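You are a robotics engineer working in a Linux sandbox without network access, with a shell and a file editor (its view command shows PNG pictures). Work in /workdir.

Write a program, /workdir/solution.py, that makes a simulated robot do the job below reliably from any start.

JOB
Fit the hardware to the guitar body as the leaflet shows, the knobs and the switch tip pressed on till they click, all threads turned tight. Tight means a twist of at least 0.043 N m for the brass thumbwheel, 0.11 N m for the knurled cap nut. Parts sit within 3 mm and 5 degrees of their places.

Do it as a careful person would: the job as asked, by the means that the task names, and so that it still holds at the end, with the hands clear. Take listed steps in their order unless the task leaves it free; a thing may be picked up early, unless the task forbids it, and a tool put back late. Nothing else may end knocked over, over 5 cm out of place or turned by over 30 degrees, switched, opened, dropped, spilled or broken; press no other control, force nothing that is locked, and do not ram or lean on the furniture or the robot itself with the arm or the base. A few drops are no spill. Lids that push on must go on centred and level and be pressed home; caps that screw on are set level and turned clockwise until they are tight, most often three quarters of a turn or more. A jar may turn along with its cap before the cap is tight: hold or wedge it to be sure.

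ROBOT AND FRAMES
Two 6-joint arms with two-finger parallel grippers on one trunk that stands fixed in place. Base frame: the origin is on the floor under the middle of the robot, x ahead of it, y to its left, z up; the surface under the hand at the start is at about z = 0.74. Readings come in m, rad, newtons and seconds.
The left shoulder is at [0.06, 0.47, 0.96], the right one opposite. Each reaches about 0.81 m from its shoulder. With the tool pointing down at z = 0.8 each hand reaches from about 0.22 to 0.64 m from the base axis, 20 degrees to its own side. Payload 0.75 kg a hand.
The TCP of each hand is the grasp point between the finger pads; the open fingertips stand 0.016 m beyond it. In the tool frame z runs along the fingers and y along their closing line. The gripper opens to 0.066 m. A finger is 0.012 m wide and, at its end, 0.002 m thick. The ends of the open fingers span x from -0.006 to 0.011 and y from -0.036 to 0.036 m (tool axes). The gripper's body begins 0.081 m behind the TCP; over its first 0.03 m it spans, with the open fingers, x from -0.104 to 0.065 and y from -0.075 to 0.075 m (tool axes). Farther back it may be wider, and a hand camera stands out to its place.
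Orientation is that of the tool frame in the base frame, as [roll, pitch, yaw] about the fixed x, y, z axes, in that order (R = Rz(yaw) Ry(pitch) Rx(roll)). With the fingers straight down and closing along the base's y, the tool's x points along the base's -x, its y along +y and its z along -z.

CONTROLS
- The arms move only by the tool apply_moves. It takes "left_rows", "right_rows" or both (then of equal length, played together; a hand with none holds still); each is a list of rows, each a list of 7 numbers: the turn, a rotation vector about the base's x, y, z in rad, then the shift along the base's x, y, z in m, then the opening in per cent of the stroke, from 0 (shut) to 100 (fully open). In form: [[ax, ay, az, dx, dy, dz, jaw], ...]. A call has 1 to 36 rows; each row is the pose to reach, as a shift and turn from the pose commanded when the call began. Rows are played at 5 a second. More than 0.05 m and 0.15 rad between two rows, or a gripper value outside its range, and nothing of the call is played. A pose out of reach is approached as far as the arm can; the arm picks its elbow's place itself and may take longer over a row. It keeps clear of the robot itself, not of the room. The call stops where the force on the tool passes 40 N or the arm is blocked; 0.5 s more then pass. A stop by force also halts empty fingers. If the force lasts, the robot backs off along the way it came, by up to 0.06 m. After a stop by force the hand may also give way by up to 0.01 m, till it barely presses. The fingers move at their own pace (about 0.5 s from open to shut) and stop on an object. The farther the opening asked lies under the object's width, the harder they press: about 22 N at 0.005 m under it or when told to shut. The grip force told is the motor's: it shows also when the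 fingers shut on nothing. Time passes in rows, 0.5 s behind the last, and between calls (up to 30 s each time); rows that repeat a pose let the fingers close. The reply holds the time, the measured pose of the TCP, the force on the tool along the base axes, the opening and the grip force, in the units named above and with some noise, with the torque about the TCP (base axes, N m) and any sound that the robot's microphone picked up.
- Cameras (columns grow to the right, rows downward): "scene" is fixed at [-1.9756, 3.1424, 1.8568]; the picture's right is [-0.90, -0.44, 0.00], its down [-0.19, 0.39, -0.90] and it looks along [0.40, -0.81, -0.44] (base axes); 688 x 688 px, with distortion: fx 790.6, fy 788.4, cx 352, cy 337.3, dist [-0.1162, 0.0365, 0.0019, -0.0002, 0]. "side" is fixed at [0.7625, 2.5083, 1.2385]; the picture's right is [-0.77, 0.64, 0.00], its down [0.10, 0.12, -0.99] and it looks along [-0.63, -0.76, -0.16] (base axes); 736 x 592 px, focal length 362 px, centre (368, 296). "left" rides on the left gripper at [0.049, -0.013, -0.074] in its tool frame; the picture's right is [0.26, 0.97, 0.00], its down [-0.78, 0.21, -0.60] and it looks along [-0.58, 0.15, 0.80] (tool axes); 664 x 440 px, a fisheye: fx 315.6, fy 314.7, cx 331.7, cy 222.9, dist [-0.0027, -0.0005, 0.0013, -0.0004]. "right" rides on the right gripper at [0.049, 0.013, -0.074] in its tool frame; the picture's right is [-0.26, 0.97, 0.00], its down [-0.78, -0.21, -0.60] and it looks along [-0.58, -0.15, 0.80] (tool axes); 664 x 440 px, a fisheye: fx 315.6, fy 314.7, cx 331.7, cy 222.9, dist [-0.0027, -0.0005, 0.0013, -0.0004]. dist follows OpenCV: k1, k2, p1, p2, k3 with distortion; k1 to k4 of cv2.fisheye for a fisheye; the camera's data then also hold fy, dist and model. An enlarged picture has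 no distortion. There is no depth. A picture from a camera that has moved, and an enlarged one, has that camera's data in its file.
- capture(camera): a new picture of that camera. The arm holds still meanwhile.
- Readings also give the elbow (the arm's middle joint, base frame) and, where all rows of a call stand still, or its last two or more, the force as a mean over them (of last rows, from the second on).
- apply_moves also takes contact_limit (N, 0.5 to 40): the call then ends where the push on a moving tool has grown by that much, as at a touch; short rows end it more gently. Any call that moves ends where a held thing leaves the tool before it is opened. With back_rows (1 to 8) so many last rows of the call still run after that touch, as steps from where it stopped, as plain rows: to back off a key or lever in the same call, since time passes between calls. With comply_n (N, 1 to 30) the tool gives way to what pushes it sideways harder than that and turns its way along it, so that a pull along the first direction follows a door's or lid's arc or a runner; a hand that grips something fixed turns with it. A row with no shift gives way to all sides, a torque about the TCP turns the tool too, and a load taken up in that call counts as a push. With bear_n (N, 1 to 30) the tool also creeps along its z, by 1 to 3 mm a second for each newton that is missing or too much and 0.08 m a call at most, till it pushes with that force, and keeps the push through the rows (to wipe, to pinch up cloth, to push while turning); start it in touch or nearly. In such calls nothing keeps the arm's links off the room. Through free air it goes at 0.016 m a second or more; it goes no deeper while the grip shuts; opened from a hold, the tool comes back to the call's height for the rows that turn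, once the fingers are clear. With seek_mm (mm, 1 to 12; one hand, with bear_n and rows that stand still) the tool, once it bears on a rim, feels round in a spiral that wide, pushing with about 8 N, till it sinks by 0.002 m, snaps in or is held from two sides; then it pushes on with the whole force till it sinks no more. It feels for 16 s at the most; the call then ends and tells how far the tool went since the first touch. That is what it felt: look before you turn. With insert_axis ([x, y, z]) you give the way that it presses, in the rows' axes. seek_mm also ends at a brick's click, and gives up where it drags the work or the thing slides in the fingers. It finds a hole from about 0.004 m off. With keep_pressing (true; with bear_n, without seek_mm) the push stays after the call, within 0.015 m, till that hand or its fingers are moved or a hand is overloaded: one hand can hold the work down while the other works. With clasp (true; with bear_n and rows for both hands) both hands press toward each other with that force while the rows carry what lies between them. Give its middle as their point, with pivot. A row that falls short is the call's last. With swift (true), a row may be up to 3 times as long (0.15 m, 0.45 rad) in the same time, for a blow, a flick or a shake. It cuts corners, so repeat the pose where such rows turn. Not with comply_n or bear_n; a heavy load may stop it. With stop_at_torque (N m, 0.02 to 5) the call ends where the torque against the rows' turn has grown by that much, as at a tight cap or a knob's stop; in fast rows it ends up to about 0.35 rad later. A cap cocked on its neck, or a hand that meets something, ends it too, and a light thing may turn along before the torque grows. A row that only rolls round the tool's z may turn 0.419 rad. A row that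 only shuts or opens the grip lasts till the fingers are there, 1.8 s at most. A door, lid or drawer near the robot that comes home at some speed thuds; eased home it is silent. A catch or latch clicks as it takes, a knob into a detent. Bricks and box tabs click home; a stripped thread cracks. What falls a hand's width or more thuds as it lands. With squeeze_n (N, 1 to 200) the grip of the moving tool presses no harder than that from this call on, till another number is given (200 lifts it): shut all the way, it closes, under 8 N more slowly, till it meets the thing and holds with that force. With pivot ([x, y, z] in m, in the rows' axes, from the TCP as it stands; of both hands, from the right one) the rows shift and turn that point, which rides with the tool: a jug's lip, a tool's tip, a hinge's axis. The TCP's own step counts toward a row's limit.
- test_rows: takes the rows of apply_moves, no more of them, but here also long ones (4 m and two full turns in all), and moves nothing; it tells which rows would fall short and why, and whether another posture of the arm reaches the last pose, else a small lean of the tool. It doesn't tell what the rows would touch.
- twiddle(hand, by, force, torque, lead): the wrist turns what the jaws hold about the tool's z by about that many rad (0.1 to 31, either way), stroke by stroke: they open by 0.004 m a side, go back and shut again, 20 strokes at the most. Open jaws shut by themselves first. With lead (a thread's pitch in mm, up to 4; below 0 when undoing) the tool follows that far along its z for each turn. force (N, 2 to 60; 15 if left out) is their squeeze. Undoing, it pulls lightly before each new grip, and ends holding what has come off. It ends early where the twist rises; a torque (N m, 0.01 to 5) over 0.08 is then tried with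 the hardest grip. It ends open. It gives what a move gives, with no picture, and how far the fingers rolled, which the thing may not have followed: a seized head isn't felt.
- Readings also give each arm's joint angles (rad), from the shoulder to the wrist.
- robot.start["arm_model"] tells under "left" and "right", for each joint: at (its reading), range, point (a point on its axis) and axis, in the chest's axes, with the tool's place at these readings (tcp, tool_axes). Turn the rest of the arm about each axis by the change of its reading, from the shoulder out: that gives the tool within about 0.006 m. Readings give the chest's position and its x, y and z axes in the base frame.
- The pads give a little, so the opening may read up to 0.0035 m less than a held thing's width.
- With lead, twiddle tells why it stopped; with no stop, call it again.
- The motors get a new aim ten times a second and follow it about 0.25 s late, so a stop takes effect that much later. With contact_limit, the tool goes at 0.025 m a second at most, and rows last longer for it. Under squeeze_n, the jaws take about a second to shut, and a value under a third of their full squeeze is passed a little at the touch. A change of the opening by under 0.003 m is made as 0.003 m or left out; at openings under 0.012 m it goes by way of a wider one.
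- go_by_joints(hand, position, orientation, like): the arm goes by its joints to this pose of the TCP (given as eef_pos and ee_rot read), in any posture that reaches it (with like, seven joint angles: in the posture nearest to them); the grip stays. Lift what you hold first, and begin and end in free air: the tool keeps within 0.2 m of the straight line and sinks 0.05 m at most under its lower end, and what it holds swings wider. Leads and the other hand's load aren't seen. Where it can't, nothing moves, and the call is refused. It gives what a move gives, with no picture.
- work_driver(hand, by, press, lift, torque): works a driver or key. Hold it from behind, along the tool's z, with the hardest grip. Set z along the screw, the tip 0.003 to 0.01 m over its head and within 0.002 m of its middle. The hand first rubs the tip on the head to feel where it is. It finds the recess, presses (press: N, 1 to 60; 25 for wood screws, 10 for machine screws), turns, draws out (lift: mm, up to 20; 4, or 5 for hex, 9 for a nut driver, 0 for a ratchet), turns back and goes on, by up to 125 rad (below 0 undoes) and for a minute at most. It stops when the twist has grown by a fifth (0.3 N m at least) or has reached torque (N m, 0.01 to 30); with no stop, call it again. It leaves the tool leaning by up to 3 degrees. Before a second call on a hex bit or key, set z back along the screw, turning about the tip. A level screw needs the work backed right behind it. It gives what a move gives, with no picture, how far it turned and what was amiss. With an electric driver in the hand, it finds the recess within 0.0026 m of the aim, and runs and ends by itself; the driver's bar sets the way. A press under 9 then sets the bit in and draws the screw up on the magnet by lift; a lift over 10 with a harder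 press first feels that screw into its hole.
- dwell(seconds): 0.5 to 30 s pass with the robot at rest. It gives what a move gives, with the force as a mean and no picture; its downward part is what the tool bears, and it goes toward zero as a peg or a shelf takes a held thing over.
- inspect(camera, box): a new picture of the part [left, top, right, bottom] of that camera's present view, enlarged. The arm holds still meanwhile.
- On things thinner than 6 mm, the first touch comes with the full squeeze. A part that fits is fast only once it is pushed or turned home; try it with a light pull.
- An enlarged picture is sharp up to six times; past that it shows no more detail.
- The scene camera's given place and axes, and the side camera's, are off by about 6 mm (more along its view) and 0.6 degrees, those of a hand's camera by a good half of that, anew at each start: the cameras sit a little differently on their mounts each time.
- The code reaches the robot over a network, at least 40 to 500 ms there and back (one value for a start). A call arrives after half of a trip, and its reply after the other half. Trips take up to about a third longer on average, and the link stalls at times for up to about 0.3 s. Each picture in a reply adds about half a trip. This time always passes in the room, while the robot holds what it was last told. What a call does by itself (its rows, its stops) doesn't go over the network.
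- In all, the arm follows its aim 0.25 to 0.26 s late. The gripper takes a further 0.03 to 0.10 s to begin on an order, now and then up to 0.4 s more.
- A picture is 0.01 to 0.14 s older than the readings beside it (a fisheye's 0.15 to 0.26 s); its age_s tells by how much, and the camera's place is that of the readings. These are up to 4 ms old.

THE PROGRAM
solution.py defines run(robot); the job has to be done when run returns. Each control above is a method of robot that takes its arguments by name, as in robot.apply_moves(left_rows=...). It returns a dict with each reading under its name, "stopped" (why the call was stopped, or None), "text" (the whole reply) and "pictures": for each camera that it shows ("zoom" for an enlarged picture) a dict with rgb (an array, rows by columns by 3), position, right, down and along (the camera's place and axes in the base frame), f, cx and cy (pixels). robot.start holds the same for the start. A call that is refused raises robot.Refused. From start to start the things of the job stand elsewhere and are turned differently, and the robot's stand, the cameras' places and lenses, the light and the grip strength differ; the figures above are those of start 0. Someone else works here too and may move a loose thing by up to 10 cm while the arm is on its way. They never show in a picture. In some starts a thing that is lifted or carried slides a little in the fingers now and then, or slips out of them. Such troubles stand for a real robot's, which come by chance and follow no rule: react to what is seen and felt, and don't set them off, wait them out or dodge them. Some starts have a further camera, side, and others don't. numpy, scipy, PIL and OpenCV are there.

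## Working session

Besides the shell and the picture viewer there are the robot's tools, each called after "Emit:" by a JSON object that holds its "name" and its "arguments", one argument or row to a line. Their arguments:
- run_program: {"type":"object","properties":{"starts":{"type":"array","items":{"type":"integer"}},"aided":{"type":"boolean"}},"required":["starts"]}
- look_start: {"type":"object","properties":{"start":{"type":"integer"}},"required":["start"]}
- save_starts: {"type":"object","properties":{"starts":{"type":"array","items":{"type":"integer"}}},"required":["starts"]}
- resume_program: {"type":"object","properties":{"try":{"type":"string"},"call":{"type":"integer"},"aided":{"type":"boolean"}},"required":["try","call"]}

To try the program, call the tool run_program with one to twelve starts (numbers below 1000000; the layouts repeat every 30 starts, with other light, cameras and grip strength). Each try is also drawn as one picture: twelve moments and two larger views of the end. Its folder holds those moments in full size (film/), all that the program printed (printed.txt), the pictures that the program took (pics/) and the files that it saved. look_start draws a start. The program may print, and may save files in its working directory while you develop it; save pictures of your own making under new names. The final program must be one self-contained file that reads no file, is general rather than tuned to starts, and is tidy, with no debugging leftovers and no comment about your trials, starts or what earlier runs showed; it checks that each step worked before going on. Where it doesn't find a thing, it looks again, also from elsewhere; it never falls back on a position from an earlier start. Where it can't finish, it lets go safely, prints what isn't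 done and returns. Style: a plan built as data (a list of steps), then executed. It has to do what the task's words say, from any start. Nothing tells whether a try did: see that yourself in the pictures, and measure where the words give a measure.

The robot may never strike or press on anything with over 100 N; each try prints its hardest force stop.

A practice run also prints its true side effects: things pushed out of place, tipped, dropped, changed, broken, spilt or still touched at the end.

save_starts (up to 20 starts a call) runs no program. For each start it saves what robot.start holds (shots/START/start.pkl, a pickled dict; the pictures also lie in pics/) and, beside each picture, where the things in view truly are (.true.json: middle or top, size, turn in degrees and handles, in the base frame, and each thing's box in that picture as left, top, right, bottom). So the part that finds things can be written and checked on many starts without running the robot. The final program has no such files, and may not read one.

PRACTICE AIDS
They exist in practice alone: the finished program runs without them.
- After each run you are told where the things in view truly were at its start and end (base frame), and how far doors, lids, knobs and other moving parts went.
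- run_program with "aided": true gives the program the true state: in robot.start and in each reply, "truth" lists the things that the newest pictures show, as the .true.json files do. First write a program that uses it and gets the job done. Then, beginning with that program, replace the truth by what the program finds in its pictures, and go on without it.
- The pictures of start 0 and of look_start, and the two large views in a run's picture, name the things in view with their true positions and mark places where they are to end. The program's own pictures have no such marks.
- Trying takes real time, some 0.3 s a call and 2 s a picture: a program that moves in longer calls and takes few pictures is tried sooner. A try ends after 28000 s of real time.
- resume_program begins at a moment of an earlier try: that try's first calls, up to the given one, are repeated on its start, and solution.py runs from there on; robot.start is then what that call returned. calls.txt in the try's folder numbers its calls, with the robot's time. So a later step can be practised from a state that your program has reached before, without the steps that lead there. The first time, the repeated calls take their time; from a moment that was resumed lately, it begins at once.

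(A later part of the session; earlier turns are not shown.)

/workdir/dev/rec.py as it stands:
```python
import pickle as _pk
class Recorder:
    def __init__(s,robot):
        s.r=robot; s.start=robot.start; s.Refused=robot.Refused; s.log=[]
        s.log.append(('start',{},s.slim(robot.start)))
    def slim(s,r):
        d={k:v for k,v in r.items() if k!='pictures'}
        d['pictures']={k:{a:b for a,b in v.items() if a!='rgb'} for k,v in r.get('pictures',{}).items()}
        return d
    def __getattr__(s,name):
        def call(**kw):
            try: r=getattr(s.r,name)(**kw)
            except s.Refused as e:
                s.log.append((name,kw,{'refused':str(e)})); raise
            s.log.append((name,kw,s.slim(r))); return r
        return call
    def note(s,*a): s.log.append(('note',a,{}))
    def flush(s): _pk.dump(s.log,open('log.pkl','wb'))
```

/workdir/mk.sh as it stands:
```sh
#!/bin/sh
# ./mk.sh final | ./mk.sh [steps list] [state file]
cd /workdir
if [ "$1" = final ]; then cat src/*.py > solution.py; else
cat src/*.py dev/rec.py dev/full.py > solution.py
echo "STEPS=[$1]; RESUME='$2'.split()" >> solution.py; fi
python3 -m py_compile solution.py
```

```bash
cd /workdir; wc -l src/*; cat src/85_steps.py
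```

```text
   119 src/00_head.py
   268 src/10_picture.py
    63 src/20_hand.py
   113 src/30_guitar.py
   161 src/35_parts.py
    31 src/36_colour.py
   109 src/37_recognise.py
    50 src/40_kin.py
   273 src/50_arm.py
   116 src/55_chart.py
   105 src/60_world.py
   154 src/65_scene.py
   205 src/70_grasp.py
   298 src/80_job.py
   388 src/85_steps.py
   101 src/90_plan.py
  2554 total
# ---------------------------------------------------------------- the steps

WORK_PLACE = np.array([0.335, -0.045])
HANDLE = PINS["near post"]
SWING_AREA = 0.015   # the greater, the less a towed guitar swings round
PROBE = 5.5 * MM     # how far past a mouth a part is aimed while it feels for it
HOME = 1.8 * MM      # how much too high a fitted part may seem to sit
WRIST_SWING = 2.8
EMPTY_WIDTH = 13 * MM     # fingers that shut farther have no thumbwheel or nut between them


def get_ready(bench, step):
    """Calibrate the cameras and the arms, and chart the table."""
    for arm in bench.arms.values():
        arm.jump(pose((0.27, -0.38 * arm.mirror, 0.98), DOWN))
        arm.grip(STROKE, 2)
        picture = arm.look()
        arm.cloth, picture.blockers = cloth_tone(picture), []
        arm.mount = calibrate_mount(picture, arm.mount, STROKE)
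    bench.use("right")
    bench.search_guitar()
    bench.study_guitar()
    bench.use("left")
    bench.study_guitar()
    pictures = bench.survey()
    bench.use("right")
    bench.scene.update(pictures + bench.survey(), complete=True)


def towed_through(guitar):
    """The cells that the guitar sweeps when it is towed by its handle to the work place."""
    swept = np.zeros(GRID_X.shape, bool)
    handle, yaw = carry(guitar, HANDLE.place)[:2], yaw_of(guitar)
    way = (WORK_PLACE - handle) / 12
    for _ in range(13):
        frame = flat_pose(*handle, 0, yaw) @ pose(-HANDLE.place)
        swept |= footprint(placed(BODY_OUTLINE, frame), 25 * MM)
        lever = handle - frame[:2, 3]
        handle, yaw = handle + way, yaw + (lever[0] * way[1] - lever[1] * way[0]) / SWING_AREA
    return swept


def bring_guitar_near(bench, step):
    """Tow the guitar by a bridge post to where a hand can stand upright over each of its threads."""
    for _ in range(4):
        bench.use("right")
        bench.study_guitar(GUITAR_VIEWS[1:2])
        if norm(carry(bench.tracker.guitar, HANDLE.place)[:2] - WORK_PLACE) < 15 * MM:
            bench.kept_clear[:] = False
            return
        bench.kept_clear = towed_through(bench.tracker.guitar)
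        bench.clear(bench.kept_clear)
        arm = bench.use("right")

        def grasp(guitar):
            post = carry(guitar, HANDLE.place + Z * 3.5 * MM)
            way = WORK_PLACE - post[:2]
            azimuth = arm.bearing(post) + wrap(2 * (np.arctan2(way[0], -way[1]) - arm.bearing(post))) / 2
            return arm.fingertips_at(post, azimuth)

        arm.jaw = 24 * MM
        arm.travel(arm.drawn_in(raised(grasp(bench.tracker.guitar), 35 * MM)))
        guitar = bench.glance_at_guitar()
        if guitar is None:
            continue
        tool = grasp(guitar)
        arm.settle(tool, 1.5 * MM, 1 * MM)
        arm.grip(0)
        goal = pose(np.r_[WORK_PLACE - carry(guitar, HANDLE.place)[:2], 0]) @ tool
        lead = np.zeros(3)
        for _ in range(4):
            miss = arm.move(pose(lead) @ goal, 8 * MM)[:3] - lead
            if norm(miss[:2]) < 6 * MM or arm.width < 2 * MM or arm.reply["stopped"]:
                break
            lead = np.clip(lead + miss * (1, 1, 0.5), -40 * MM, 40 * MM)
        bench.let_go(20 * MM)
        bench.search_guitar()
    raise Trouble("the guitar body can't be brought within reach")


def lowest_in_hand(bench, step):
    """The pose to which the fingers take the step's part."""
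    return raised(bench.tracker.guitar @ step.seat, step.let_go)


def fetch(bench, step):
    """Get the step's part into the hand that fits it, held so that it can be put in its place."""
    arm = bench.arms[step.kind.side]

    def fitting_grasp(part):
        aloft = part.middle[2] > TABLE_Z + part.kind.middle[2] + 5 * MM
        propped = part.kind in (NUT, KNOB, TIP) and aloft and len(bench.scene.floors_at(part)) > 1
        if part.tilt > 10 * DEG or propped:
            return None
        room = Room(bench.scene.heights(part))
        grasps = islice(room.grasps(arm, part, bench.failed_grasps, lambda grasp: (
            abs(grasp.lean) <= step.lean and grasp.offset < 10 * MM and abs(grasp.askew(part)) < DEG)), 20)
        for spare, grasp in product((12 * MM, 6 * MM), grasps):
            grasp.pad_x = PAD_X if step.lean else 1 * MM
            held = grasp.held(part, grasp.tool(part))
            if next(room.spins(arm, held, lowest_in_hand(bench, step), spare), None) is not None:
                return grasp
        return None

    for _ in range(8):
        bench.clear(footprint(shadow(Part(step.kind, bench.tracker.guitar @ step.seat).solid), 10 * MM))
        part = bench.find(step.kind, fitting_grasp)
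        grasp = fitting_grasp(part)
        if grasp is None:
            bench.restage(part)
            continue
        bench.use(arm.side)
        if bench.pick(part, grasp):
            return
    raise Trouble(f"the {step.kind.name} can't be picked up")


def line_up(bench, step):
    """Hold the part over its place. Returns the tool pose for each depth of the part's foot in it."""
    arm = bench.arm
    room = Room(bench.scene.heights())
    spin = next((spin for spare in (6 * MM, 1 * MM)
                 for spin in room.spins(arm, arm.held, lowest_in_hand(bench, step), spare)), None)
    if spin is None:
        raise Trouble(f"the {step.kind.name} sits badly in the fingers")

    def tool_at(guitar, depth):
        entry = raised(step.seat, step.entry - step.seat[2, 3] - depth)
        tool = guitar @ entry @ flat_pose(0, 0, 0, spin) @ inverse(arm.held.frame)
        if step.lean:
            return tool
        foot = carry(tool, arm.held.frame[:3, 3])
        tool = pose(rotation=turn_onto(tool[:3, 2], -guitar[:3, 2]) @ tool[:3, :3])
        return pose(foot - carry(tool, arm.held.frame[:3, 3])) @ tool

    for height in (18 * MM, 70 * MM):
        arm.travel(arm.drawn_in(tool_at(bench.tracker.guitar, -height)))
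        bench.look_in_hand()
        guitar = bench.glance_at_guitar()
        if guitar is not None:
            return lambda depth: tool_at(guitar, depth)
    raise Trouble("the guitar body is not where it was")


def depth_in(arm, tool_at):
    """How far the held part's foot is below the mouth of its place."""
    foot = arm.held.frame[:3, 3]
    return (carry(tool_at(0), foot) - carry(arm.tool, foot))[2]


def rub(arm, tool, radii):
    """Circle round a pose that lies beyond what the held part touches, once for each radius."""
    middle = carry(tool, arm.held.frame[:3, 3])
    angles = np.arange(1, 8 * len(radii) + 1) * np.pi / 4
    radii = np.repeat(radii, 8)
    places = middle + radii[:, None] * circle(0, 1, angles)
    wag = 0 if arm.held.kind.round else 0.35 / arm.held.kind.half_length
    yaws = wag * radii * np.sin(angles * 0.375)
    arm.follow([flat_pose(*place, yaw) @ pose(-middle) @ tool for place, yaw in zip(places, yaws)],
               keen=0.001)


def is_in(arm, tool_at, step):
    """Whether the held part is past the mouth of its place."""
    return depth_in(arm, tool_at) > min(0.5 * PROBE, 0.4 * step.depth)


def let_down(arm, tool_at, depth):
    """Lower a part that is past the mouth of its place, wiggling it where it binds."""
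    for beyond in np.array([1.5, 3.5, 6]) * MM:
        arm.move(tool_at(depth + beyond), 3 * MM)
        if depth_in(arm, tool_at) > depth - 2.5 * MM:
            return True
        rub(arm, tool_at(depth + beyond), [1 * MM])
    arm.move(tool_at(depth + 3.5 * MM), 3 * MM)
    return depth_in(arm, tool_at) > 0.55 * depth


def insert(bench, step):
    """Feel the held part into the mouth of its place and let it down as far as it goes without force."""
    arm = bench.arm
    for attempt in range(5):
        tool_at = line_up(bench, step)
        arm.settle(tool_at(-3.5 * MM), 0.5 * MM, 1.5 * MM)
        arm.move(tool_at(PROBE), 2.5 * MM)
        for radii in np.array([(1, 1.5), (2, 2.5), (3, 3.5), (4, 4.5)])[:4 if attempt else 3] * MM:
            if not is_in(arm, tool_at, step):
                rub(arm, tool_at(PROBE), radii)
        if is_in(arm, tool_at, step) and let_down(arm, tool_at, step.depth):
            return tool_at
        arm.move(tool_at(-10 * MM), 5 * MM)
    raise Trouble(f"the {step.kind.name} won't go into its place")


def seen_at_seat(bench, step):
    """How high over its place the step's part is seen from where the hand is; infinite if it is not."""
    arm = bench.arm
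    guitar = bench.glance_at_guitar(Part(step.kind, bench.tracker.guitar @ step.seat))
    seat = (bench.tracker.guitar if guitar is None else guitar) @ step.seat
    picture = arm.look(Part(step.kind, seat).surroundings(10 * MM))
    shown = step.kind.top() if step.seat[2, 3] < 0 else step.kind
    sight = flat_pose(0, 0, 0, np.arctan2(*(seat - arm.camera)[1::-1, 3]))
    doubt = (np.array([0.03, 0.8, 3]) * MM, 0.5 * DEG)
    lifts = np.arange(0, step.entry - step.seat[2, 3] + 1 * MM, 2.5 * MM)
    part = max((refined(picture, Part(shown, raised(seat, lift)), doubt, sight) for lift in lifts),
               key=lambda part: part.merit)
    off = (inverse(seat) @ part.frame)[:3, 3]
    upright = angle_between(part.frame[:3, 2], seat[:3, 2]) < 4 * DEG
    return off[2] if part.merit > 0.5 and norm(off[:2]) < 2 * MM and upright else np.inf


def height_at_seat(bench, step):
    """How high over its place the step's part sits. If it seems not to be home, look from aside, too."""
    arm = bench.arm
    arm.grip(STROKE, 2)
    height = seen_at_seat(bench, step)
    part = Part(step.kind, bench.tracker.guitar @ step.seat)
    for tool in bench.from_aside(part, arm.bearing(part.middle), LEANS[LEANS > 20 * DEG]):
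        if height > HOME:
            arm.travel(bench.hover(tool))
            height = min(height, seen_at_seat(bench, step))
    return height


def sign_off(bench, step, home):
    """Count a part as fitted if it is home."""
    if not home:
        raise Trouble(f"the {step.kind.name} is not home")
    bench.scene.forget(carry(bench.tracker.guitar, step.seat[:3, 3]))
    bench.tracker.fitted.append(Part(step.kind, step.seat))


def look_if_left_on(bench, step):
    """Note a part that a mishap has left at its place, where wide pictures may not show it."""
    arm = bench.use(step.kind.side)
    seat = bench.tracker.guitar @ step.seat
    top = carry(seat, Z * step.kind.height)
    arm.travel(bench.hover(arm.fingertips_at(top, arm.bearing(top))))
    height = height_at_seat(bench, step)
    bench.scene.forget(top)
    if height < np.inf:
        part = Part(step.kind, raised(seat, height))
        spins_freely = step.kind is WHEEL and height < HOME     # as it does when it is upside down
        bench.scene.enter(part.turned_over() if spins_freely else part)
    else:
        cocked = raised(seat, step.entry - step.seat[2, 3] - min(step.depth, 9 * MM))
        bench.examine(Part(step.kind, cocked), least=GOOD_MERIT)


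def push_till_click(arm, tool):
    """Press straight down to a pose's height, harder and harder, until a click is heard. Then ease off."""
    arm.heard, start = "", arm.tool
    for force in (6, 10, 14, 18, 22, 26):
        arm.move(raised(start, arm.tool[2, 3] - start[2, 3] - 3 * MM), press=force)
        if arm.clicked or arm.tool[2, 3] < tool[2, 3] - 5 * MM or arm.force[2] > 30 or arm.reply["stopped"]:
            break
    arm.grip(arm.jaw, 2)
    return arm.clicked


def press_from_above(bench, step, height):
    """Press with shut fingers on a part that sits at a height over its place. Tells if it is home then."""
    arm = bench.arm
    top = carry(bench.tracker.guitar @ step.seat, Z * (step.kind.height + step.kind.crest))
    tool = arm.fingertips_at(top, arm.bearing(top))
    arm.travel(arm.drawn_in(raised(tool, HOVER)))
    arm.grip(0)
    arm.settle(raised(tool, 4 * MM + max(0, height)), 0.6 * MM)
    arm.move(raised(tool, height - 1 * MM), 3 * MM)
    clicked = push_till_click(arm, tool)
    arm.move(arm.drawn_in(raised(tool, HOVER)))
    return clicked or height_at_seat(bench, step) < HOME


def set_in(bench, step):
    """Lower a part onto its pins or into its cavity."""
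    fetch(bench, step)
    insert(bench, step)
    bench.let_go()
    height = height_at_seat(bench, step)
    sign_off(bench, step, height < HOME or (height < np.inf and press_from_above(bench, step, height)))


def press_on(bench, step):
    """Put a part on its shaft and press it until it clicks."""
    clicked = False
    with suppress(Stuck):
        fetch(bench, step)
        arm = bench.arm
        arm.heard = ""
        tool_at = insert(bench, step)
        clicked = arm.clicked or push_till_click(arm, tool_at(step.entry - step.seat[2, 3]))
        if not clicked:
            bench.look_in_hand()
            if not is_in(arm, tool_at, step):
                raise Trouble(f"the {step.kind.name} missed its shaft")
        bench.let_go()
    if not clicked:
        height = height_at_seat(bench, step)
        clicked = height < np.inf and press_from_above(bench, step, height)
    sign_off(bench, step, clicked)


def roll(arm, joints, angle, pace, **options):
    """Turn only the wrist, to an angle, with the other joints aimed at the given readings."""
    angles = np.linspace(arm.joints[5], angle, int(abs(angle - arm.joints[5]) / pace) + 2)[1:]
    arm.play([arm.aim(np.r_[joints[:5], value], 0) for value in angles], **options)


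def start_thread(bench, step):
    """Set the held part on a thread's end and give it a first turn, until a light pull shows it is on."""
    arm = bench.arm
    for _ in range(5):
        tool_at = line_up(bench, step)
        roll(arm, arm.joints, -WRIST_SWING, 0.4)
        foot = carry(tool_at(0), arm.held.frame[:3, 3])
        start = pose(rotation=turn_onto(arm.tool[:3, 2], tool_at(0)[:3, 2]) @ arm.tool[:3, :3])
        start = pose(foot - carry(start, arm.held.frame[:3, 3])) @ start
        arm.settle(raised(start, 3.5 * MM), 0.5 * MM, 1.5 * MM)
        arm.move(raised(start, -PROBE), 2.5 * MM)
        rub(arm, raised(start, -PROBE), np.array([1.0, 1.5]) * MM)
        centred = pose((*foot[:2], start[2, 3] - PROBE), start)
        roll(arm, arm.joints_for(centred, arm.joints), WRIST_SWING, 0.25)
        if arm.holds_fast():
            return
        arm.move(raised(arm.tool, 10 * MM))
    raise Trouble(f"the {step.kind.name} won't take on its thread")


def stroke(arm, axis, torque, slow):
    """Grip what stands on an upright axis and turn it clockwise, at most until it resists with a torque.

    In a slow stroke it lies in the middle of the pads, where it can't roll out of them."""
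    start, end, pace = (0.0, 1.1, 0.05) if slow else (-WRIST_SWING, WRIST_SWING, 0.2)
    roll(arm, arm.joints_for(leaning(axis, 0, arm.bearing(axis))), start, 0.4)
    tool = pose(axis, turn_onto(arm.tool[:3, 2], -Z) @ arm.tool[:3, :3]) @ pose(-X * 2.5 * MM * slow)
    arm.settle(tool, 1.2 * MM, 1 * MM, tries=4)
    joints = arm.joints_for(tool, arm.joints)
    arm.jaw = 0
    arm.play([arm.aim(joints, 0)] * 3)
    if arm.width > EMPTY_WIDTH:
        roll(arm, joints, end, pace, stop_at_torque=torque)
    return "torque" in (arm.reply["stopped"] or "")


def turn_tight(bench, step, torque, snug):
    """Turn a part on its thread until it has twice resisted with a torque. Returns whether it has.

    Fast strokes run it down; once it is snug, slow ones follow."""
    arm = bench.use(step.kind.side)
    opening = 2 * step.kind.half_width + 11 * MM
    hub = np.r_[step.seat[:2, 3], step.fingertips + FINGER_TIP]
    axis = carry(bench.tracker.guitar, hub)
    arm.travel(raised(leaning(axis, 0, arm.bearing(axis)), HOVER))
    guitar = bench.glance_at_guitar()
    if guitar is not None:
        axis = carry(guitar, hub)
    arm.jaw = opening
    arm.move(leaning(axis, 0, arm.bearing(axis)), 10 * MM)
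    slow_strokes, stops = 3 * snug, 0
    for _ in range(13):
        resisted = stroke(arm, axis, torque, slow_strokes > 0)
        gripped = arm.width > EMPTY_WIDTH
        arm.grip(opening, 2)
        stops = resisted + (stops if slow_strokes > 0 else 0)
        slow_strokes = 3 if resisted else slow_strokes - 1
        if stops == 2 or not gripped:
            break
    arm.move(raised(arm.tool, HOVER), 10 * MM)
    return stops == 2


def screw_on(bench, step):
    """Put a part on its thread and turn it tight, with some torque to spare."""
    with suppress(Stuck):
        fetch(bench, step)
        (insert if step.depth > PROBE else start_thread)(bench, step)
        bench.let_go()
    height = np.inf
    for again, spare in enumerate((0.03, 0.03, 0.03, 0.015, 0.015)):
        tight = turn_tight(bench, step, step.torque + spare, height < HOME)
        height = height_at_seat(bench, step)
        spins_freely = step.kind is WHEEL and again
        if height == np.inf or (height < HOME and (tight or spins_freely)):
            break
    sign_off(bench, step, tight and height < HOME)
```

```bash
cd /workdir; cat src/90_plan.py; cat src/00_head.py
```

```text
# ---------------------------------------------------------------- the plan

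TRIES = 8


@dataclass
class Step:
    """One step. Heights are those over the guitar's top face."""
    title: str
    action: Callable
    kind: Kind = None
    seat: np.ndarray = None     # the fitted part's pose in the guitar's frame
    entry: float = 0.0          # the height at which its foot meets the pin or cavity
    depth: float = 0.0          # how far it goes in from there without force
    lean: float = 30 * DEG      # the most that the hand may lean with it
    fingertips: float = 0.0     # the fingertips' height while they turn it
    torque: float = 0.0         # the twist at which it is tight
    let_go: float = 0.0         # how far over its seat it still is when the fingers let it go


def on_pins(title, action, kind, names, height, depth, **more):
    """The step for a part whose foot ends at a height on the named pins. Its figures are in mm."""
    middle = np.mean([PINS[name].place for name in names], 0)
    seat = pose(middle + Z * height * MM)
    return Step(title, action, kind, seat, PINS[names[0]].height, depth * MM, **more)


def in_cavity(kind, name):
    seat = pose(CAVITIES[name] - Z * CAVITY_DEPTH)
    return Step(f"{kind.name} into the {name}", set_in, kind, seat, depth=11 * MM)


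POSTS, STUDS = ("near post", "far post"), ("near stud", "far stud")
PLAN = [
    Step("look over the table", get_ready),
    Step("bring the guitar body within reach", bring_guitar_near),
    *(on_pins(f"thumbwheel onto the {post}", screw_on, WHEEL, [post], 1.3, 13,
              fingertips=3 * MM, torque=0.043) for post in POSTS),
    on_pins("bridge onto the posts", set_in, BRIDGE, POSTS, 8.7, 10),
    on_pins("tailpiece onto the studs", set_in, TAILPIECE, STUDS, 4.8, 19),
    *(on_pins(f"cap nut onto the {stud}", screw_on, NUT, [stud], 16.5, 1.5, lean=0.0,
              fingertips=21.5 * MM, torque=0.11, let_go=4 * MM) for stud in STUDS),
    in_cavity(CREAM_PICKUP, "neck cavity"),
    in_cavity(BLACK_PICKUP, "bridge cavity"),
    *(on_pins(f"knob onto the {shaft}", press_on, KNOB, [shaft], 3.4, 9)
      for shaft in ("first shaft", "second shaft")),
    on_pins("switch tip onto the lever", press_on, TIP, ["lever"], 13.6, 3.7),
]


def recover(bench, step):
    """After a mishap: put down what is held, and look at the guitar and the loose parts anew."""
    arm = bench.arm
    if arm is None:
        return
    with suppress(Stuck):
        if arm.held:
            bench.leave_if_stuck()
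            arm.rise()
            bench.put_down()
        else:
            bench.let_go()
    arm.grip(STROKE, 2)
    bench.study_guitar(GUITAR_VIEWS[:2])
    if step.kind:
        bench.scene.update(bench.survey())
        look_if_left_on(bench, step)


def carry_out(bench, step):
    """Do a step, trying again after mishaps. Returns whether it is done."""
    for attempt in range(TRIES):
        try:
            if attempt:
                recover(bench, step)
            step.action(bench, step)
            return True
        except bench.mishaps as trouble:
            print(f"{step.title}: {trouble}")
    return False


def stand_down(bench):
    """Let go of what is held, on the table if that can be done, and take the hands away."""
    for way_out in (bench.put_down, bench.let_go):
        if bench.arm and bench.arm.held:
            with suppress(*bench.mishaps):
                way_out()
    for arm in bench.arms.values():
        with suppress(*bench.mishaps):
            bench.park(arm)


def run(robot):
    bench = Bench(robot)
    left = list(PLAN)
    while left and carry_out(bench, left[0]):
        print("done:", left.pop(0).title)
    stand_down(bench)
    for step in left:
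        print("NOT done:", step.title)
"""Fit the hardware to the guitar body, following the leaflet.

All lengths are in metres unless they are multiplied by MM; poses are 4 x 4 matrices.
"""
from contextlib import suppress
from dataclasses import dataclass, replace
from itertools import islice, product
from typing import Callable

import cv2
import numpy as np
from scipy.ndimage import gaussian_filter1d
from scipy.spatial.transform import Rotation

MM = 0.001
DEG = np.pi / 180
X, Y, Z = np.eye(3)
DOWN = np.diag([-1.0, 1.0, -1.0])
TABLE_Z = 0.74


class Trouble(Exception):
    """A step did not work out."""


class Stuck(Trouble):
    """A part that was to be lifted sits fast on its pin."""


# ---------------------------------------------------------------- geometry

def unit(v):
    v = np.asarray(v, float)
    return v / np.maximum(np.linalg.norm(v, axis=-1, keepdims=True), 1e-12)


def norm(v):
    return float(np.linalg.norm(v))


def turn(vector):
    """Rotation matrix of a rotation vector."""
    return cv2.Rodrigues(np.array(vector, float))[0]


def turn_vector(matrix):
    sine = (matrix[(2, 0, 1), (1, 2, 0)] - matrix[(1, 2, 0), (2, 0, 1)]) / 2
    cosine = (np.trace(matrix[:3, :3]) - 1) / 2
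    if cosine < -0.9:
        return Rotation.from_matrix(matrix[:3, :3]).as_rotvec()
    return sine / np.sinc(np.arctan2(norm(sine), cosine) / np.pi)


def from_axes(x, y, z):
    """The rotation matrix nearest to three axes."""
    return Rotation.from_matrix(np.transpose([x, y, z])).as_matrix()


def turn_onto(a, b):
    """The shortest rotation that takes the direction a to the direction b."""
    axis = np.cross(unit(a), unit(b))
    return turn(unit(axis) * np.arctan2(norm(axis), unit(a) @ unit(b)))


def angle_between(a, b):
    return float(np.arccos(np.clip(unit(a) @ unit(b), -1, 1)))


def wrap(angle):
    return (angle + np.pi) % (2 * np.pi) - np.pi


def pose(place=(0, 0, 0), rotation=None):
    out = np.eye(4)
    out[:3, 3] = place
    if rotation is not None:
        out[:3, :3] = rotation[:3, :3]
    return out


def flat_pose(x, y, z, yaw=0.0):
    return pose((x, y, z), turn(Z * yaw))


def yaw_of(frame):
    return float(np.arctan2(frame[1, 0], frame[0, 0]))


def inverse(frame):
    return pose(-frame[:3, :3].T @ frame[:3, 3], frame[:3, :3].T)


def carry(frame, points):
    return np.asarray(points, float) @ frame[:3, :3].T + frame[:3, 3]


def nudged(frame, step):
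    """The frame shifted by step[:3] and turned about its own origin by step[3:], in outer axes."""
    return pose(frame[:3, 3] + step[:3], turn(step[3:]) @ frame[:3, :3])


def difference(target, frame):
    """The step with which nudged() takes the frame to the target."""
    return np.r_[target[:3, 3] - frame[:3, 3], turn_vector(target[:3, :3] @ frame[:3, :3].T)]


def raised(frame, height):
    return pose(frame[:3, 3] + Z * height, frame)


def circle(centre, radius, angles):
    out = np.c_[np.cos(angles), np.sin(angles), np.zeros(len(angles))]
    return np.asarray(centre, float) + radius * out


def around(count):
    return np.arange(count) * 2 * np.pi / count
```

```bash
cd /workdir; cat src/80_job.py
```

```text
# ---------------------------------------------------------------- looking about and handling parts
# Poses are given for the right arm and mirrored for the left one.

PARKED = (0.28, -0.40, -0.15, 0.0)
SURVEY_VIEWS = [(0.30, -0.40, -0.25, 0.0), (0.57, -0.45, 0.0, -0.3), (0.47, -0.30, -0.25, 0.3),
                (0.32, -0.25, -0.25, 0.3), (0.27, -0.05, -0.25, 0.3)]
SEARCH_VIEWS = [(0.32, -0.06, -0.2, 0.0), (0.42, -0.2, 0.0, 0.8), (0.26, -0.15, -0.25, 0.5)]
GUITAR_VIEWS = [(0.0, 0.0, 0.13, 0.17), (0.2, 1.2, 0.09, 0.17), (0.6, 0.3, 0.02, 0.15)]
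GUITAR_FEATURES = np.array([(-120, -120, 0), (50, -110, 20), (50, 110, 0), (-100, 30, 0), (-50, 110, 0)]) * MM
GOOD_MERIT, POOR_MERIT = 0.6, 0.38


class Bench:
    """Both arms, and what they know of the table."""

    def __init__(self, robot):
        self.mishaps = (Trouble, robot.Refused, ValueError, cv2.error)     # the last two: fits that fail
        self.arms = {side: Arm(robot, side) for side in ("left", "right")}
        self.tracker = Tracker(list(self.arms.values()))
        self.scene = Scene(self.tracker)
        for arm in self.arms.values():
            arm.off_walls = self.scene.off_walls
        self.arm = None
        self.failed_grasps, self.false_parts = [], []
        self.kept_clear = np.zeros(GRID_X.shape, bool)

    def view(self, arm, x, y, lean, azimuth):
        return leaning((x, y * arm.mirror, 1.0), lean, azimuth * arm.mirror)

    def park(self, arm):
        arm.rise()
        arm.jump(self.view(arm, *PARKED))

    def use(self, side):
        """Work with one arm; the other one gets out of its way."""
        if self.arm not in (None, self.arms[side]):
            self.park(self.arm)
        self.arm = self.arms[side]
        return self.arm

    def wide_picture(self, tool):
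        arm = self.arm
        if arm.jaw < STROKE:
            arm.rise()
            arm.grip(STROKE, 2)
        arm.travel(self.scene.off_walls(arm.drawn_in(tool)))
        return arm.look()

    def search_guitar(self):
        """Find the guitar by its outline, wherever it lies."""
        for view in SEARCH_VIEWS:
            picture = self.wide_picture(self.view(self.arm, *view))
            for place, guess in guitar_guesses(picture)[:12:4]:
                self.tracker.restart(place)
                if self.tracker.observe(self.arm, picture, guess) is not None:
                    return
        raise Trouble("the guitar body can't be found")

    def glance_at_guitar(self, *in_the_way):
        """The guitar's pose as the arm sees it from where it is, past some parts; or None."""
        arm = self.arm
        picture = arm.look(carry(self.tracker.guitar, GUITAR_FEATURES))
        for part in list(in_the_way) + ([arm.held.seen_from(arm.tool)] if arm.held else []):
            picture.blockers.append(carry(inverse(arm.camera), part.envelope))
        self.tracker.loosen(0.1 * MM, 0.03 * DEG)
        guitar = self.tracker.observe(arm, picture)
        if guitar is None:
            spread = self.tracker.spread.copy()
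            self.tracker.loosen(6 * MM, 2 * DEG)
            guitar = self.tracker.observe(arm, picture)
            if guitar is None:
                self.tracker.spread = spread
        return guitar

    def study_guitar(self, views=GUITAR_VIEWS):
        """Look at the guitar from several sides, which also tells the arm's joint errors."""
        arm = self.arm
        for lean, azimuth, ahead, distance in views:
            middle = carry(self.tracker.guitar, GUITAR_FEATURES.mean(0))
            tool = leaning(middle, lean, azimuth * arm.mirror) @ pose((ahead, 0, -distance))
            arm.travel(arm.drawn_in(pose(X * max(0, 0.3 - tool[0, 3])) @ tool))
            if self.glance_at_guitar() is None:
                self.search_guitar()

    def survey(self):
        return [self.wide_picture(self.view(self.arm, *view)) for view in SURVEY_VIEWS]

    def look_about(self, place, *pictures):
        """Chart the neighbourhood of a place anew, and what further pictures show."""
        azimuth = self.arm.bearing(place)
        tools = [leaning((*place[:2], 1.0), -0.1, azimuth + twist) @ pose(0.1 * X) for twist in (0.6, -0.6)]
        tools = [pose(X * max(0, 0.27 - tool[0, 3])) @ tool for tool in tools]
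        self.scene.update([*pictures, *map(self.wide_picture, tools)])

    def misses(self, guess):
        """How often a part was looked for in vain at a guess's place."""
        return sum(norm((guess.middle - place)[:2]) < 12 * MM for place in self.false_parts)

    def confirmed(self, guess, grasp=None):
        """What really lies where a part was seen. If nothing does, it may have been moved: look about."""
        part = self.examine(guess, grasp)
        if part is None:
            if not self.misses(guess):
                self.look_about(guess.middle)
            self.false_parts.append(guess.middle)
        return part

    def candidate(self, kind):
        """The loose part of a kind to go for: the surest, then one on the guitar, then the nearest."""
        def rank(part):
            on_table = part.middle[2] < TABLE_Z + BODY_HEIGHT - CAVITY_DEPTH / 2
            distance = norm(part.middle - self.arms[kind.side].shoulder)
            return max(0, GOOD_MERIT - part.merit) + 0.15 * self.misses(part), on_table, distance

        return min((part for part in self.scene.loose if part.kind is kind), key=rank, default=None)

    def find(self, kind, choose):
        """A loose part of a kind, examined closely. choose(part) gives the grasp to look from, if any."""
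        try:
            for side in [None] + sorted(self.arms, key=lambda side: side != kind.side):
                if side:
                    self.scene.missing = kind
                    self.use(side)
                    self.look_about(self.tracker.guitar[:3, 3], *self.survey())
                for guess in islice(iter(lambda: self.candidate(kind), None), 5):
                    part = self.confirmed(guess, choose(guess))
                    if part and part.kind is kind:
                        return part
        finally:
            self.scene.missing = None
        raise Trouble(f"no {kind.name} can be found")

    def any_grasp(self, part):
        """Take up the arm that best reaches a part, and give its best grasp if it has one."""
        room = Room(self.scene.heights(part))
        sides = sorted(self.arms, key=lambda side: side != part.kind.side)
        for side in sides:
            for grasp in room.grasps(self.arms[side], part, self.failed_grasps):
                self.use(side)
                return grasp
        self.use(min(sides, key=lambda side: norm(part.middle - self.arms[side].shoulder)))
        return None

    def hover(self, tool):
        return self.arm.drawn_in(Room(self.scene.heights()).hover(tool))

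    def close_picture(self, part, tool):
        arm = self.arm
        arm.jaw = STROKE
        arm.travel(self.hover(tool))
        return arm.look(part.surroundings(12 * MM))

    def from_aside(self, part, azimuth, leans):
        """Tool poses at a part, one from either side of an azimuth, over which the arm can hover."""
        for twist in (1.1, -1.1):
            tools = (leaning(part.middle + Z * 8 * MM, lean, azimuth + twist) @ pose(-Z * FINGER_TIP)
                     for lean in leans)
            yield from islice((tool for tool in tools if self.arm.reaches(raised(tool, HOVER))), 1)

    def examine(self, guess, grasp=None, least=POOR_MERIT):
        """What really lies where a part was seen, or None; doubtful cases get more views."""
        if grasp:
            self.use(guess.kind.side)
        else:
            grasp = self.any_grasp(guess) or Grasp(22 * DEG, self.arm.bearing(guess.middle) - guess.heading)
        floors = self.scene.floors_at(guess)
        pictures = [self.close_picture(guess, grasp.tool(guess))]
        pool = readings(pictures[0], guess, floors)[:3]
        part = pool[0]
        uneven = len(floors) > 1 and guess.kind is not WHEEL
        if part.merit > POOR_MERIT and (part.tilt > 8 * DEG or part.merit < GOOD_MERIT or uneven):
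            for tool in self.from_aside(part, guess.heading + grasp.twist, LEANS[LEANS >= 0]):
                pictures.append(self.close_picture(part, tool))
                pool += readings(pictures[-1], guess, floors)[:2]
            part = agreed(pictures, pool)
        self.scene.strike(guess)
        if part.merit < least or self.scene.in_fitted(part):
            return None
        if part.kind is WHEEL and part.frame[:3, 2] @ guess.frame[:3, 2] < 0:     # its faces look alike
            part = part.turned_over()
        self.scene.enter(part)
        return part

    def pick(self, part, grasp):
        """Take a part and lift it. Returns whether that worked."""
        arm, seen = self.arm, part
        way = difference(self.hover(grasp.tool(part)), arm.tool)
        if norm(way[:3]) > 8 * MM or norm(way[3:]) > 0.12:
            picture = self.close_picture(part, grasp.tool(part))
            seen = refined(picture, slid(picture, part, part.kind.edges, 3 * MM), (1.5 * MM, 2.5 * DEG))
            if seen.merit < min(POOR_MERIT, part.merit - 0.25):
                return False
        tool = grasp.tool(seen)
        arm.grip(grasp.opening(seen), 2)
        arm.move(arm.drawn_in(raised(tool, 0.7 * HOVER)), 12 * MM)
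        miss = arm.settle(tool, 1.2 * MM, 0.8 * MM)
        if norm(miss[:3]) < 3.5 * MM:
            if arm.stands_on_something(miss):
                arm.move(raised(arm.tool, 0.8 * MM))
            arm.grip(0)
        if not -4 * MM < arm.width - seen.width < 2 * MM:
            self.failed_grasps.append(tool)
            self.let_go(grasp.opening(seen))
            return False
        self.scene.strike(part)
        arm.held = grasp.held(seen, arm.tool)
        self.leave_if_stuck()
        arm.move(arm.drawn_in(raised(arm.tool, 0.04)), 12 * MM)
        self.look_in_hand()
        return True

    def leave_if_stuck(self):
        """Let go of a held part that is fast on a pin, rather than pull the guitar up by it."""
        arm = self.arm
        part = arm.held.seen_from(arm.tool)
        pins = carry(self.tracker.guitar, [pin.place for pin in PINS.values()])
        on_pin = part.kind.round and any(norm((part.middle - pin)[:2]) < 5 * MM for pin in pins)
        if on_pin and arm.holds_fast():
            self.let_go()
            self.scene.enter(part)
            raise Stuck(f"the {part.kind.name} is fast on a pin")

    def look_in_hand(self):
        arm = self.arm
        part = arm.held.seen_from(arm.tool)
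        seen = in_hand(arm.look(part.surroundings(5 * MM)), part, arm.tool)
        if seen.merit > POOR_MERIT:
            arm.held = seen.seen_from(inverse(arm.tool))

    def let_go(self, opening=None, heeled=False):
        """Ease off, open the fingers a little and lift the hand clear."""
        arm = self.arm
        at_ease = arm.aim(arm.joints, 0)
        arm.play([at_ease])
        arm.held, arm.jaw = None, opening or min(arm.width + 10 * MM, STROKE)
        self.tracker.loosen(1 * MM, 0.3 * DEG)
        arm.play([at_ease] * 3)
        if heeled:
            arm.move(arm.drawn_in(backed_off(arm.tool)), 10 * MM)
        arm.move(arm.drawn_in(raised(arm.tool, HOVER)), 10 * MM)

    def put_down(self, lean=None):
        """Put the held part on a bare place, with a lean of the hand or else as upright as it can be."""
        arm = self.arm
        if lean is None:
            lean = levelling_lean(arm.held)
        tool = Room(self.scene.heights()).put_down(arm, arm.held, lean, self.kept_clear)
        if tool is None:
            raise Trouble(f"there is no room for the {arm.held.kind.name}")
        arm.travel(arm.drawn_in(raised(tool, 15 * MM)))
        heeled = abs(tool[2, 1]) > 0.5
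        arm.move(raised(tool, -(3 if heeled else 1) * MM), 5 * MM)
        part = arm.held.seen_from(arm.tool)
        self.let_go(heeled=heeled)
        self.scene.enter(part)

    def restage(self, part):
        """Move a part to a handy place, and nearer to upright if it is not."""
        self.any_grasp(part)
        arm, room = self.arm, Room(self.scene.heights(part))
        righting = [(grasp, righting_lean(part, grasp))
                    for grasp in room.grasps(arm, part, self.failed_grasps,
                                             lambda grasp: righting_lean(part, grasp) is not None)
                    if room.crowding(grasp.tool(part), grasp.opening(part)) < 8]
        plain = [(grasp, grasp.lean) for grasp in islice(room.grasps(arm, part, self.failed_grasps), 12)]
        if not plain or abs(plain[0][0].askew(part)) > 35 * DEG:
            tool = room.rake(arm, part)
            if tool is not None:
                return self.rake(part, tool)
        for grasp, lean in righting + plain:
            if room.put_down(arm, grasp.held(part, grasp.tool(part)), lean, self.kept_clear) is not None:
                if self.pick(part, grasp):
                    self.put_down(None if part.tilt < 50 * DEG else lean)
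                return None
        raise Trouble(f"the {part.kind.name} can't be moved")

    def clear(self, cells):
        """Move the loose parts off some cells."""
        for _ in range(10):
            guesses = [part for part in self.scene.loose if cells[cells_of(part.solid)].any()]
            if not guesses:
                return
            part = self.confirmed(min(guesses, key=lambda part: part.kind.side != self.arm.side))
            if part:
                self.restage(part)
        raise Trouble("loose parts can't be moved out of the way")

    def rake(self, part, tool):
        """Drag a part nearer with the fingertips, from a pose at which they touch it."""
        arm = self.arm
        arm.travel(arm.drawn_in(raised(tool, HOVER)))
        arm.grip(RAKE_OPENING, 3)
        arm.settle(arm.drawn_in(raised(tool, 8 * MM)), 2 * MM, tries=3)
        arm.move(arm.drawn_in(raised(tool, -4 * MM)), 4 * MM)
        arm.move(pose(-unit(tool[:3, 2] * (1, 1, 0)) * RAKE_WAY) @ raised(tool, -4 * MM), 6 * MM)
        arm.move(raised(arm.tool, HOVER), 10 * MM)
        self.scene.strike(part)
        self.look_about(part.middle)
```

```bash
cd /workdir; OMP_NUM_THREADS=1 timeout 500 python3 dev/fake.py 0 2 2>&1 | tail -5; ./mk.sh final; cp solution.py /tmp/final_029.py; rm -rf /tmp/src_029; cp -r src /tmp/src_029; python3 -m pyflakes solution.py 2>&1 | head; grep -n "open(\|pickle\|truth" solution.py
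```

```text
0 t791 n435 cpu25 yaw-40 put knob 374,-392; put bridge 422,408 || []
2 t890 n494 cpu30 yaw-32 put knob 374,-400; put tailpiece 506,474; put cap nut 422,-450 tilt 90; put cap nut 422,-450; put cap nut 422,-450 || []
python3.13: No module named pyflakes
```

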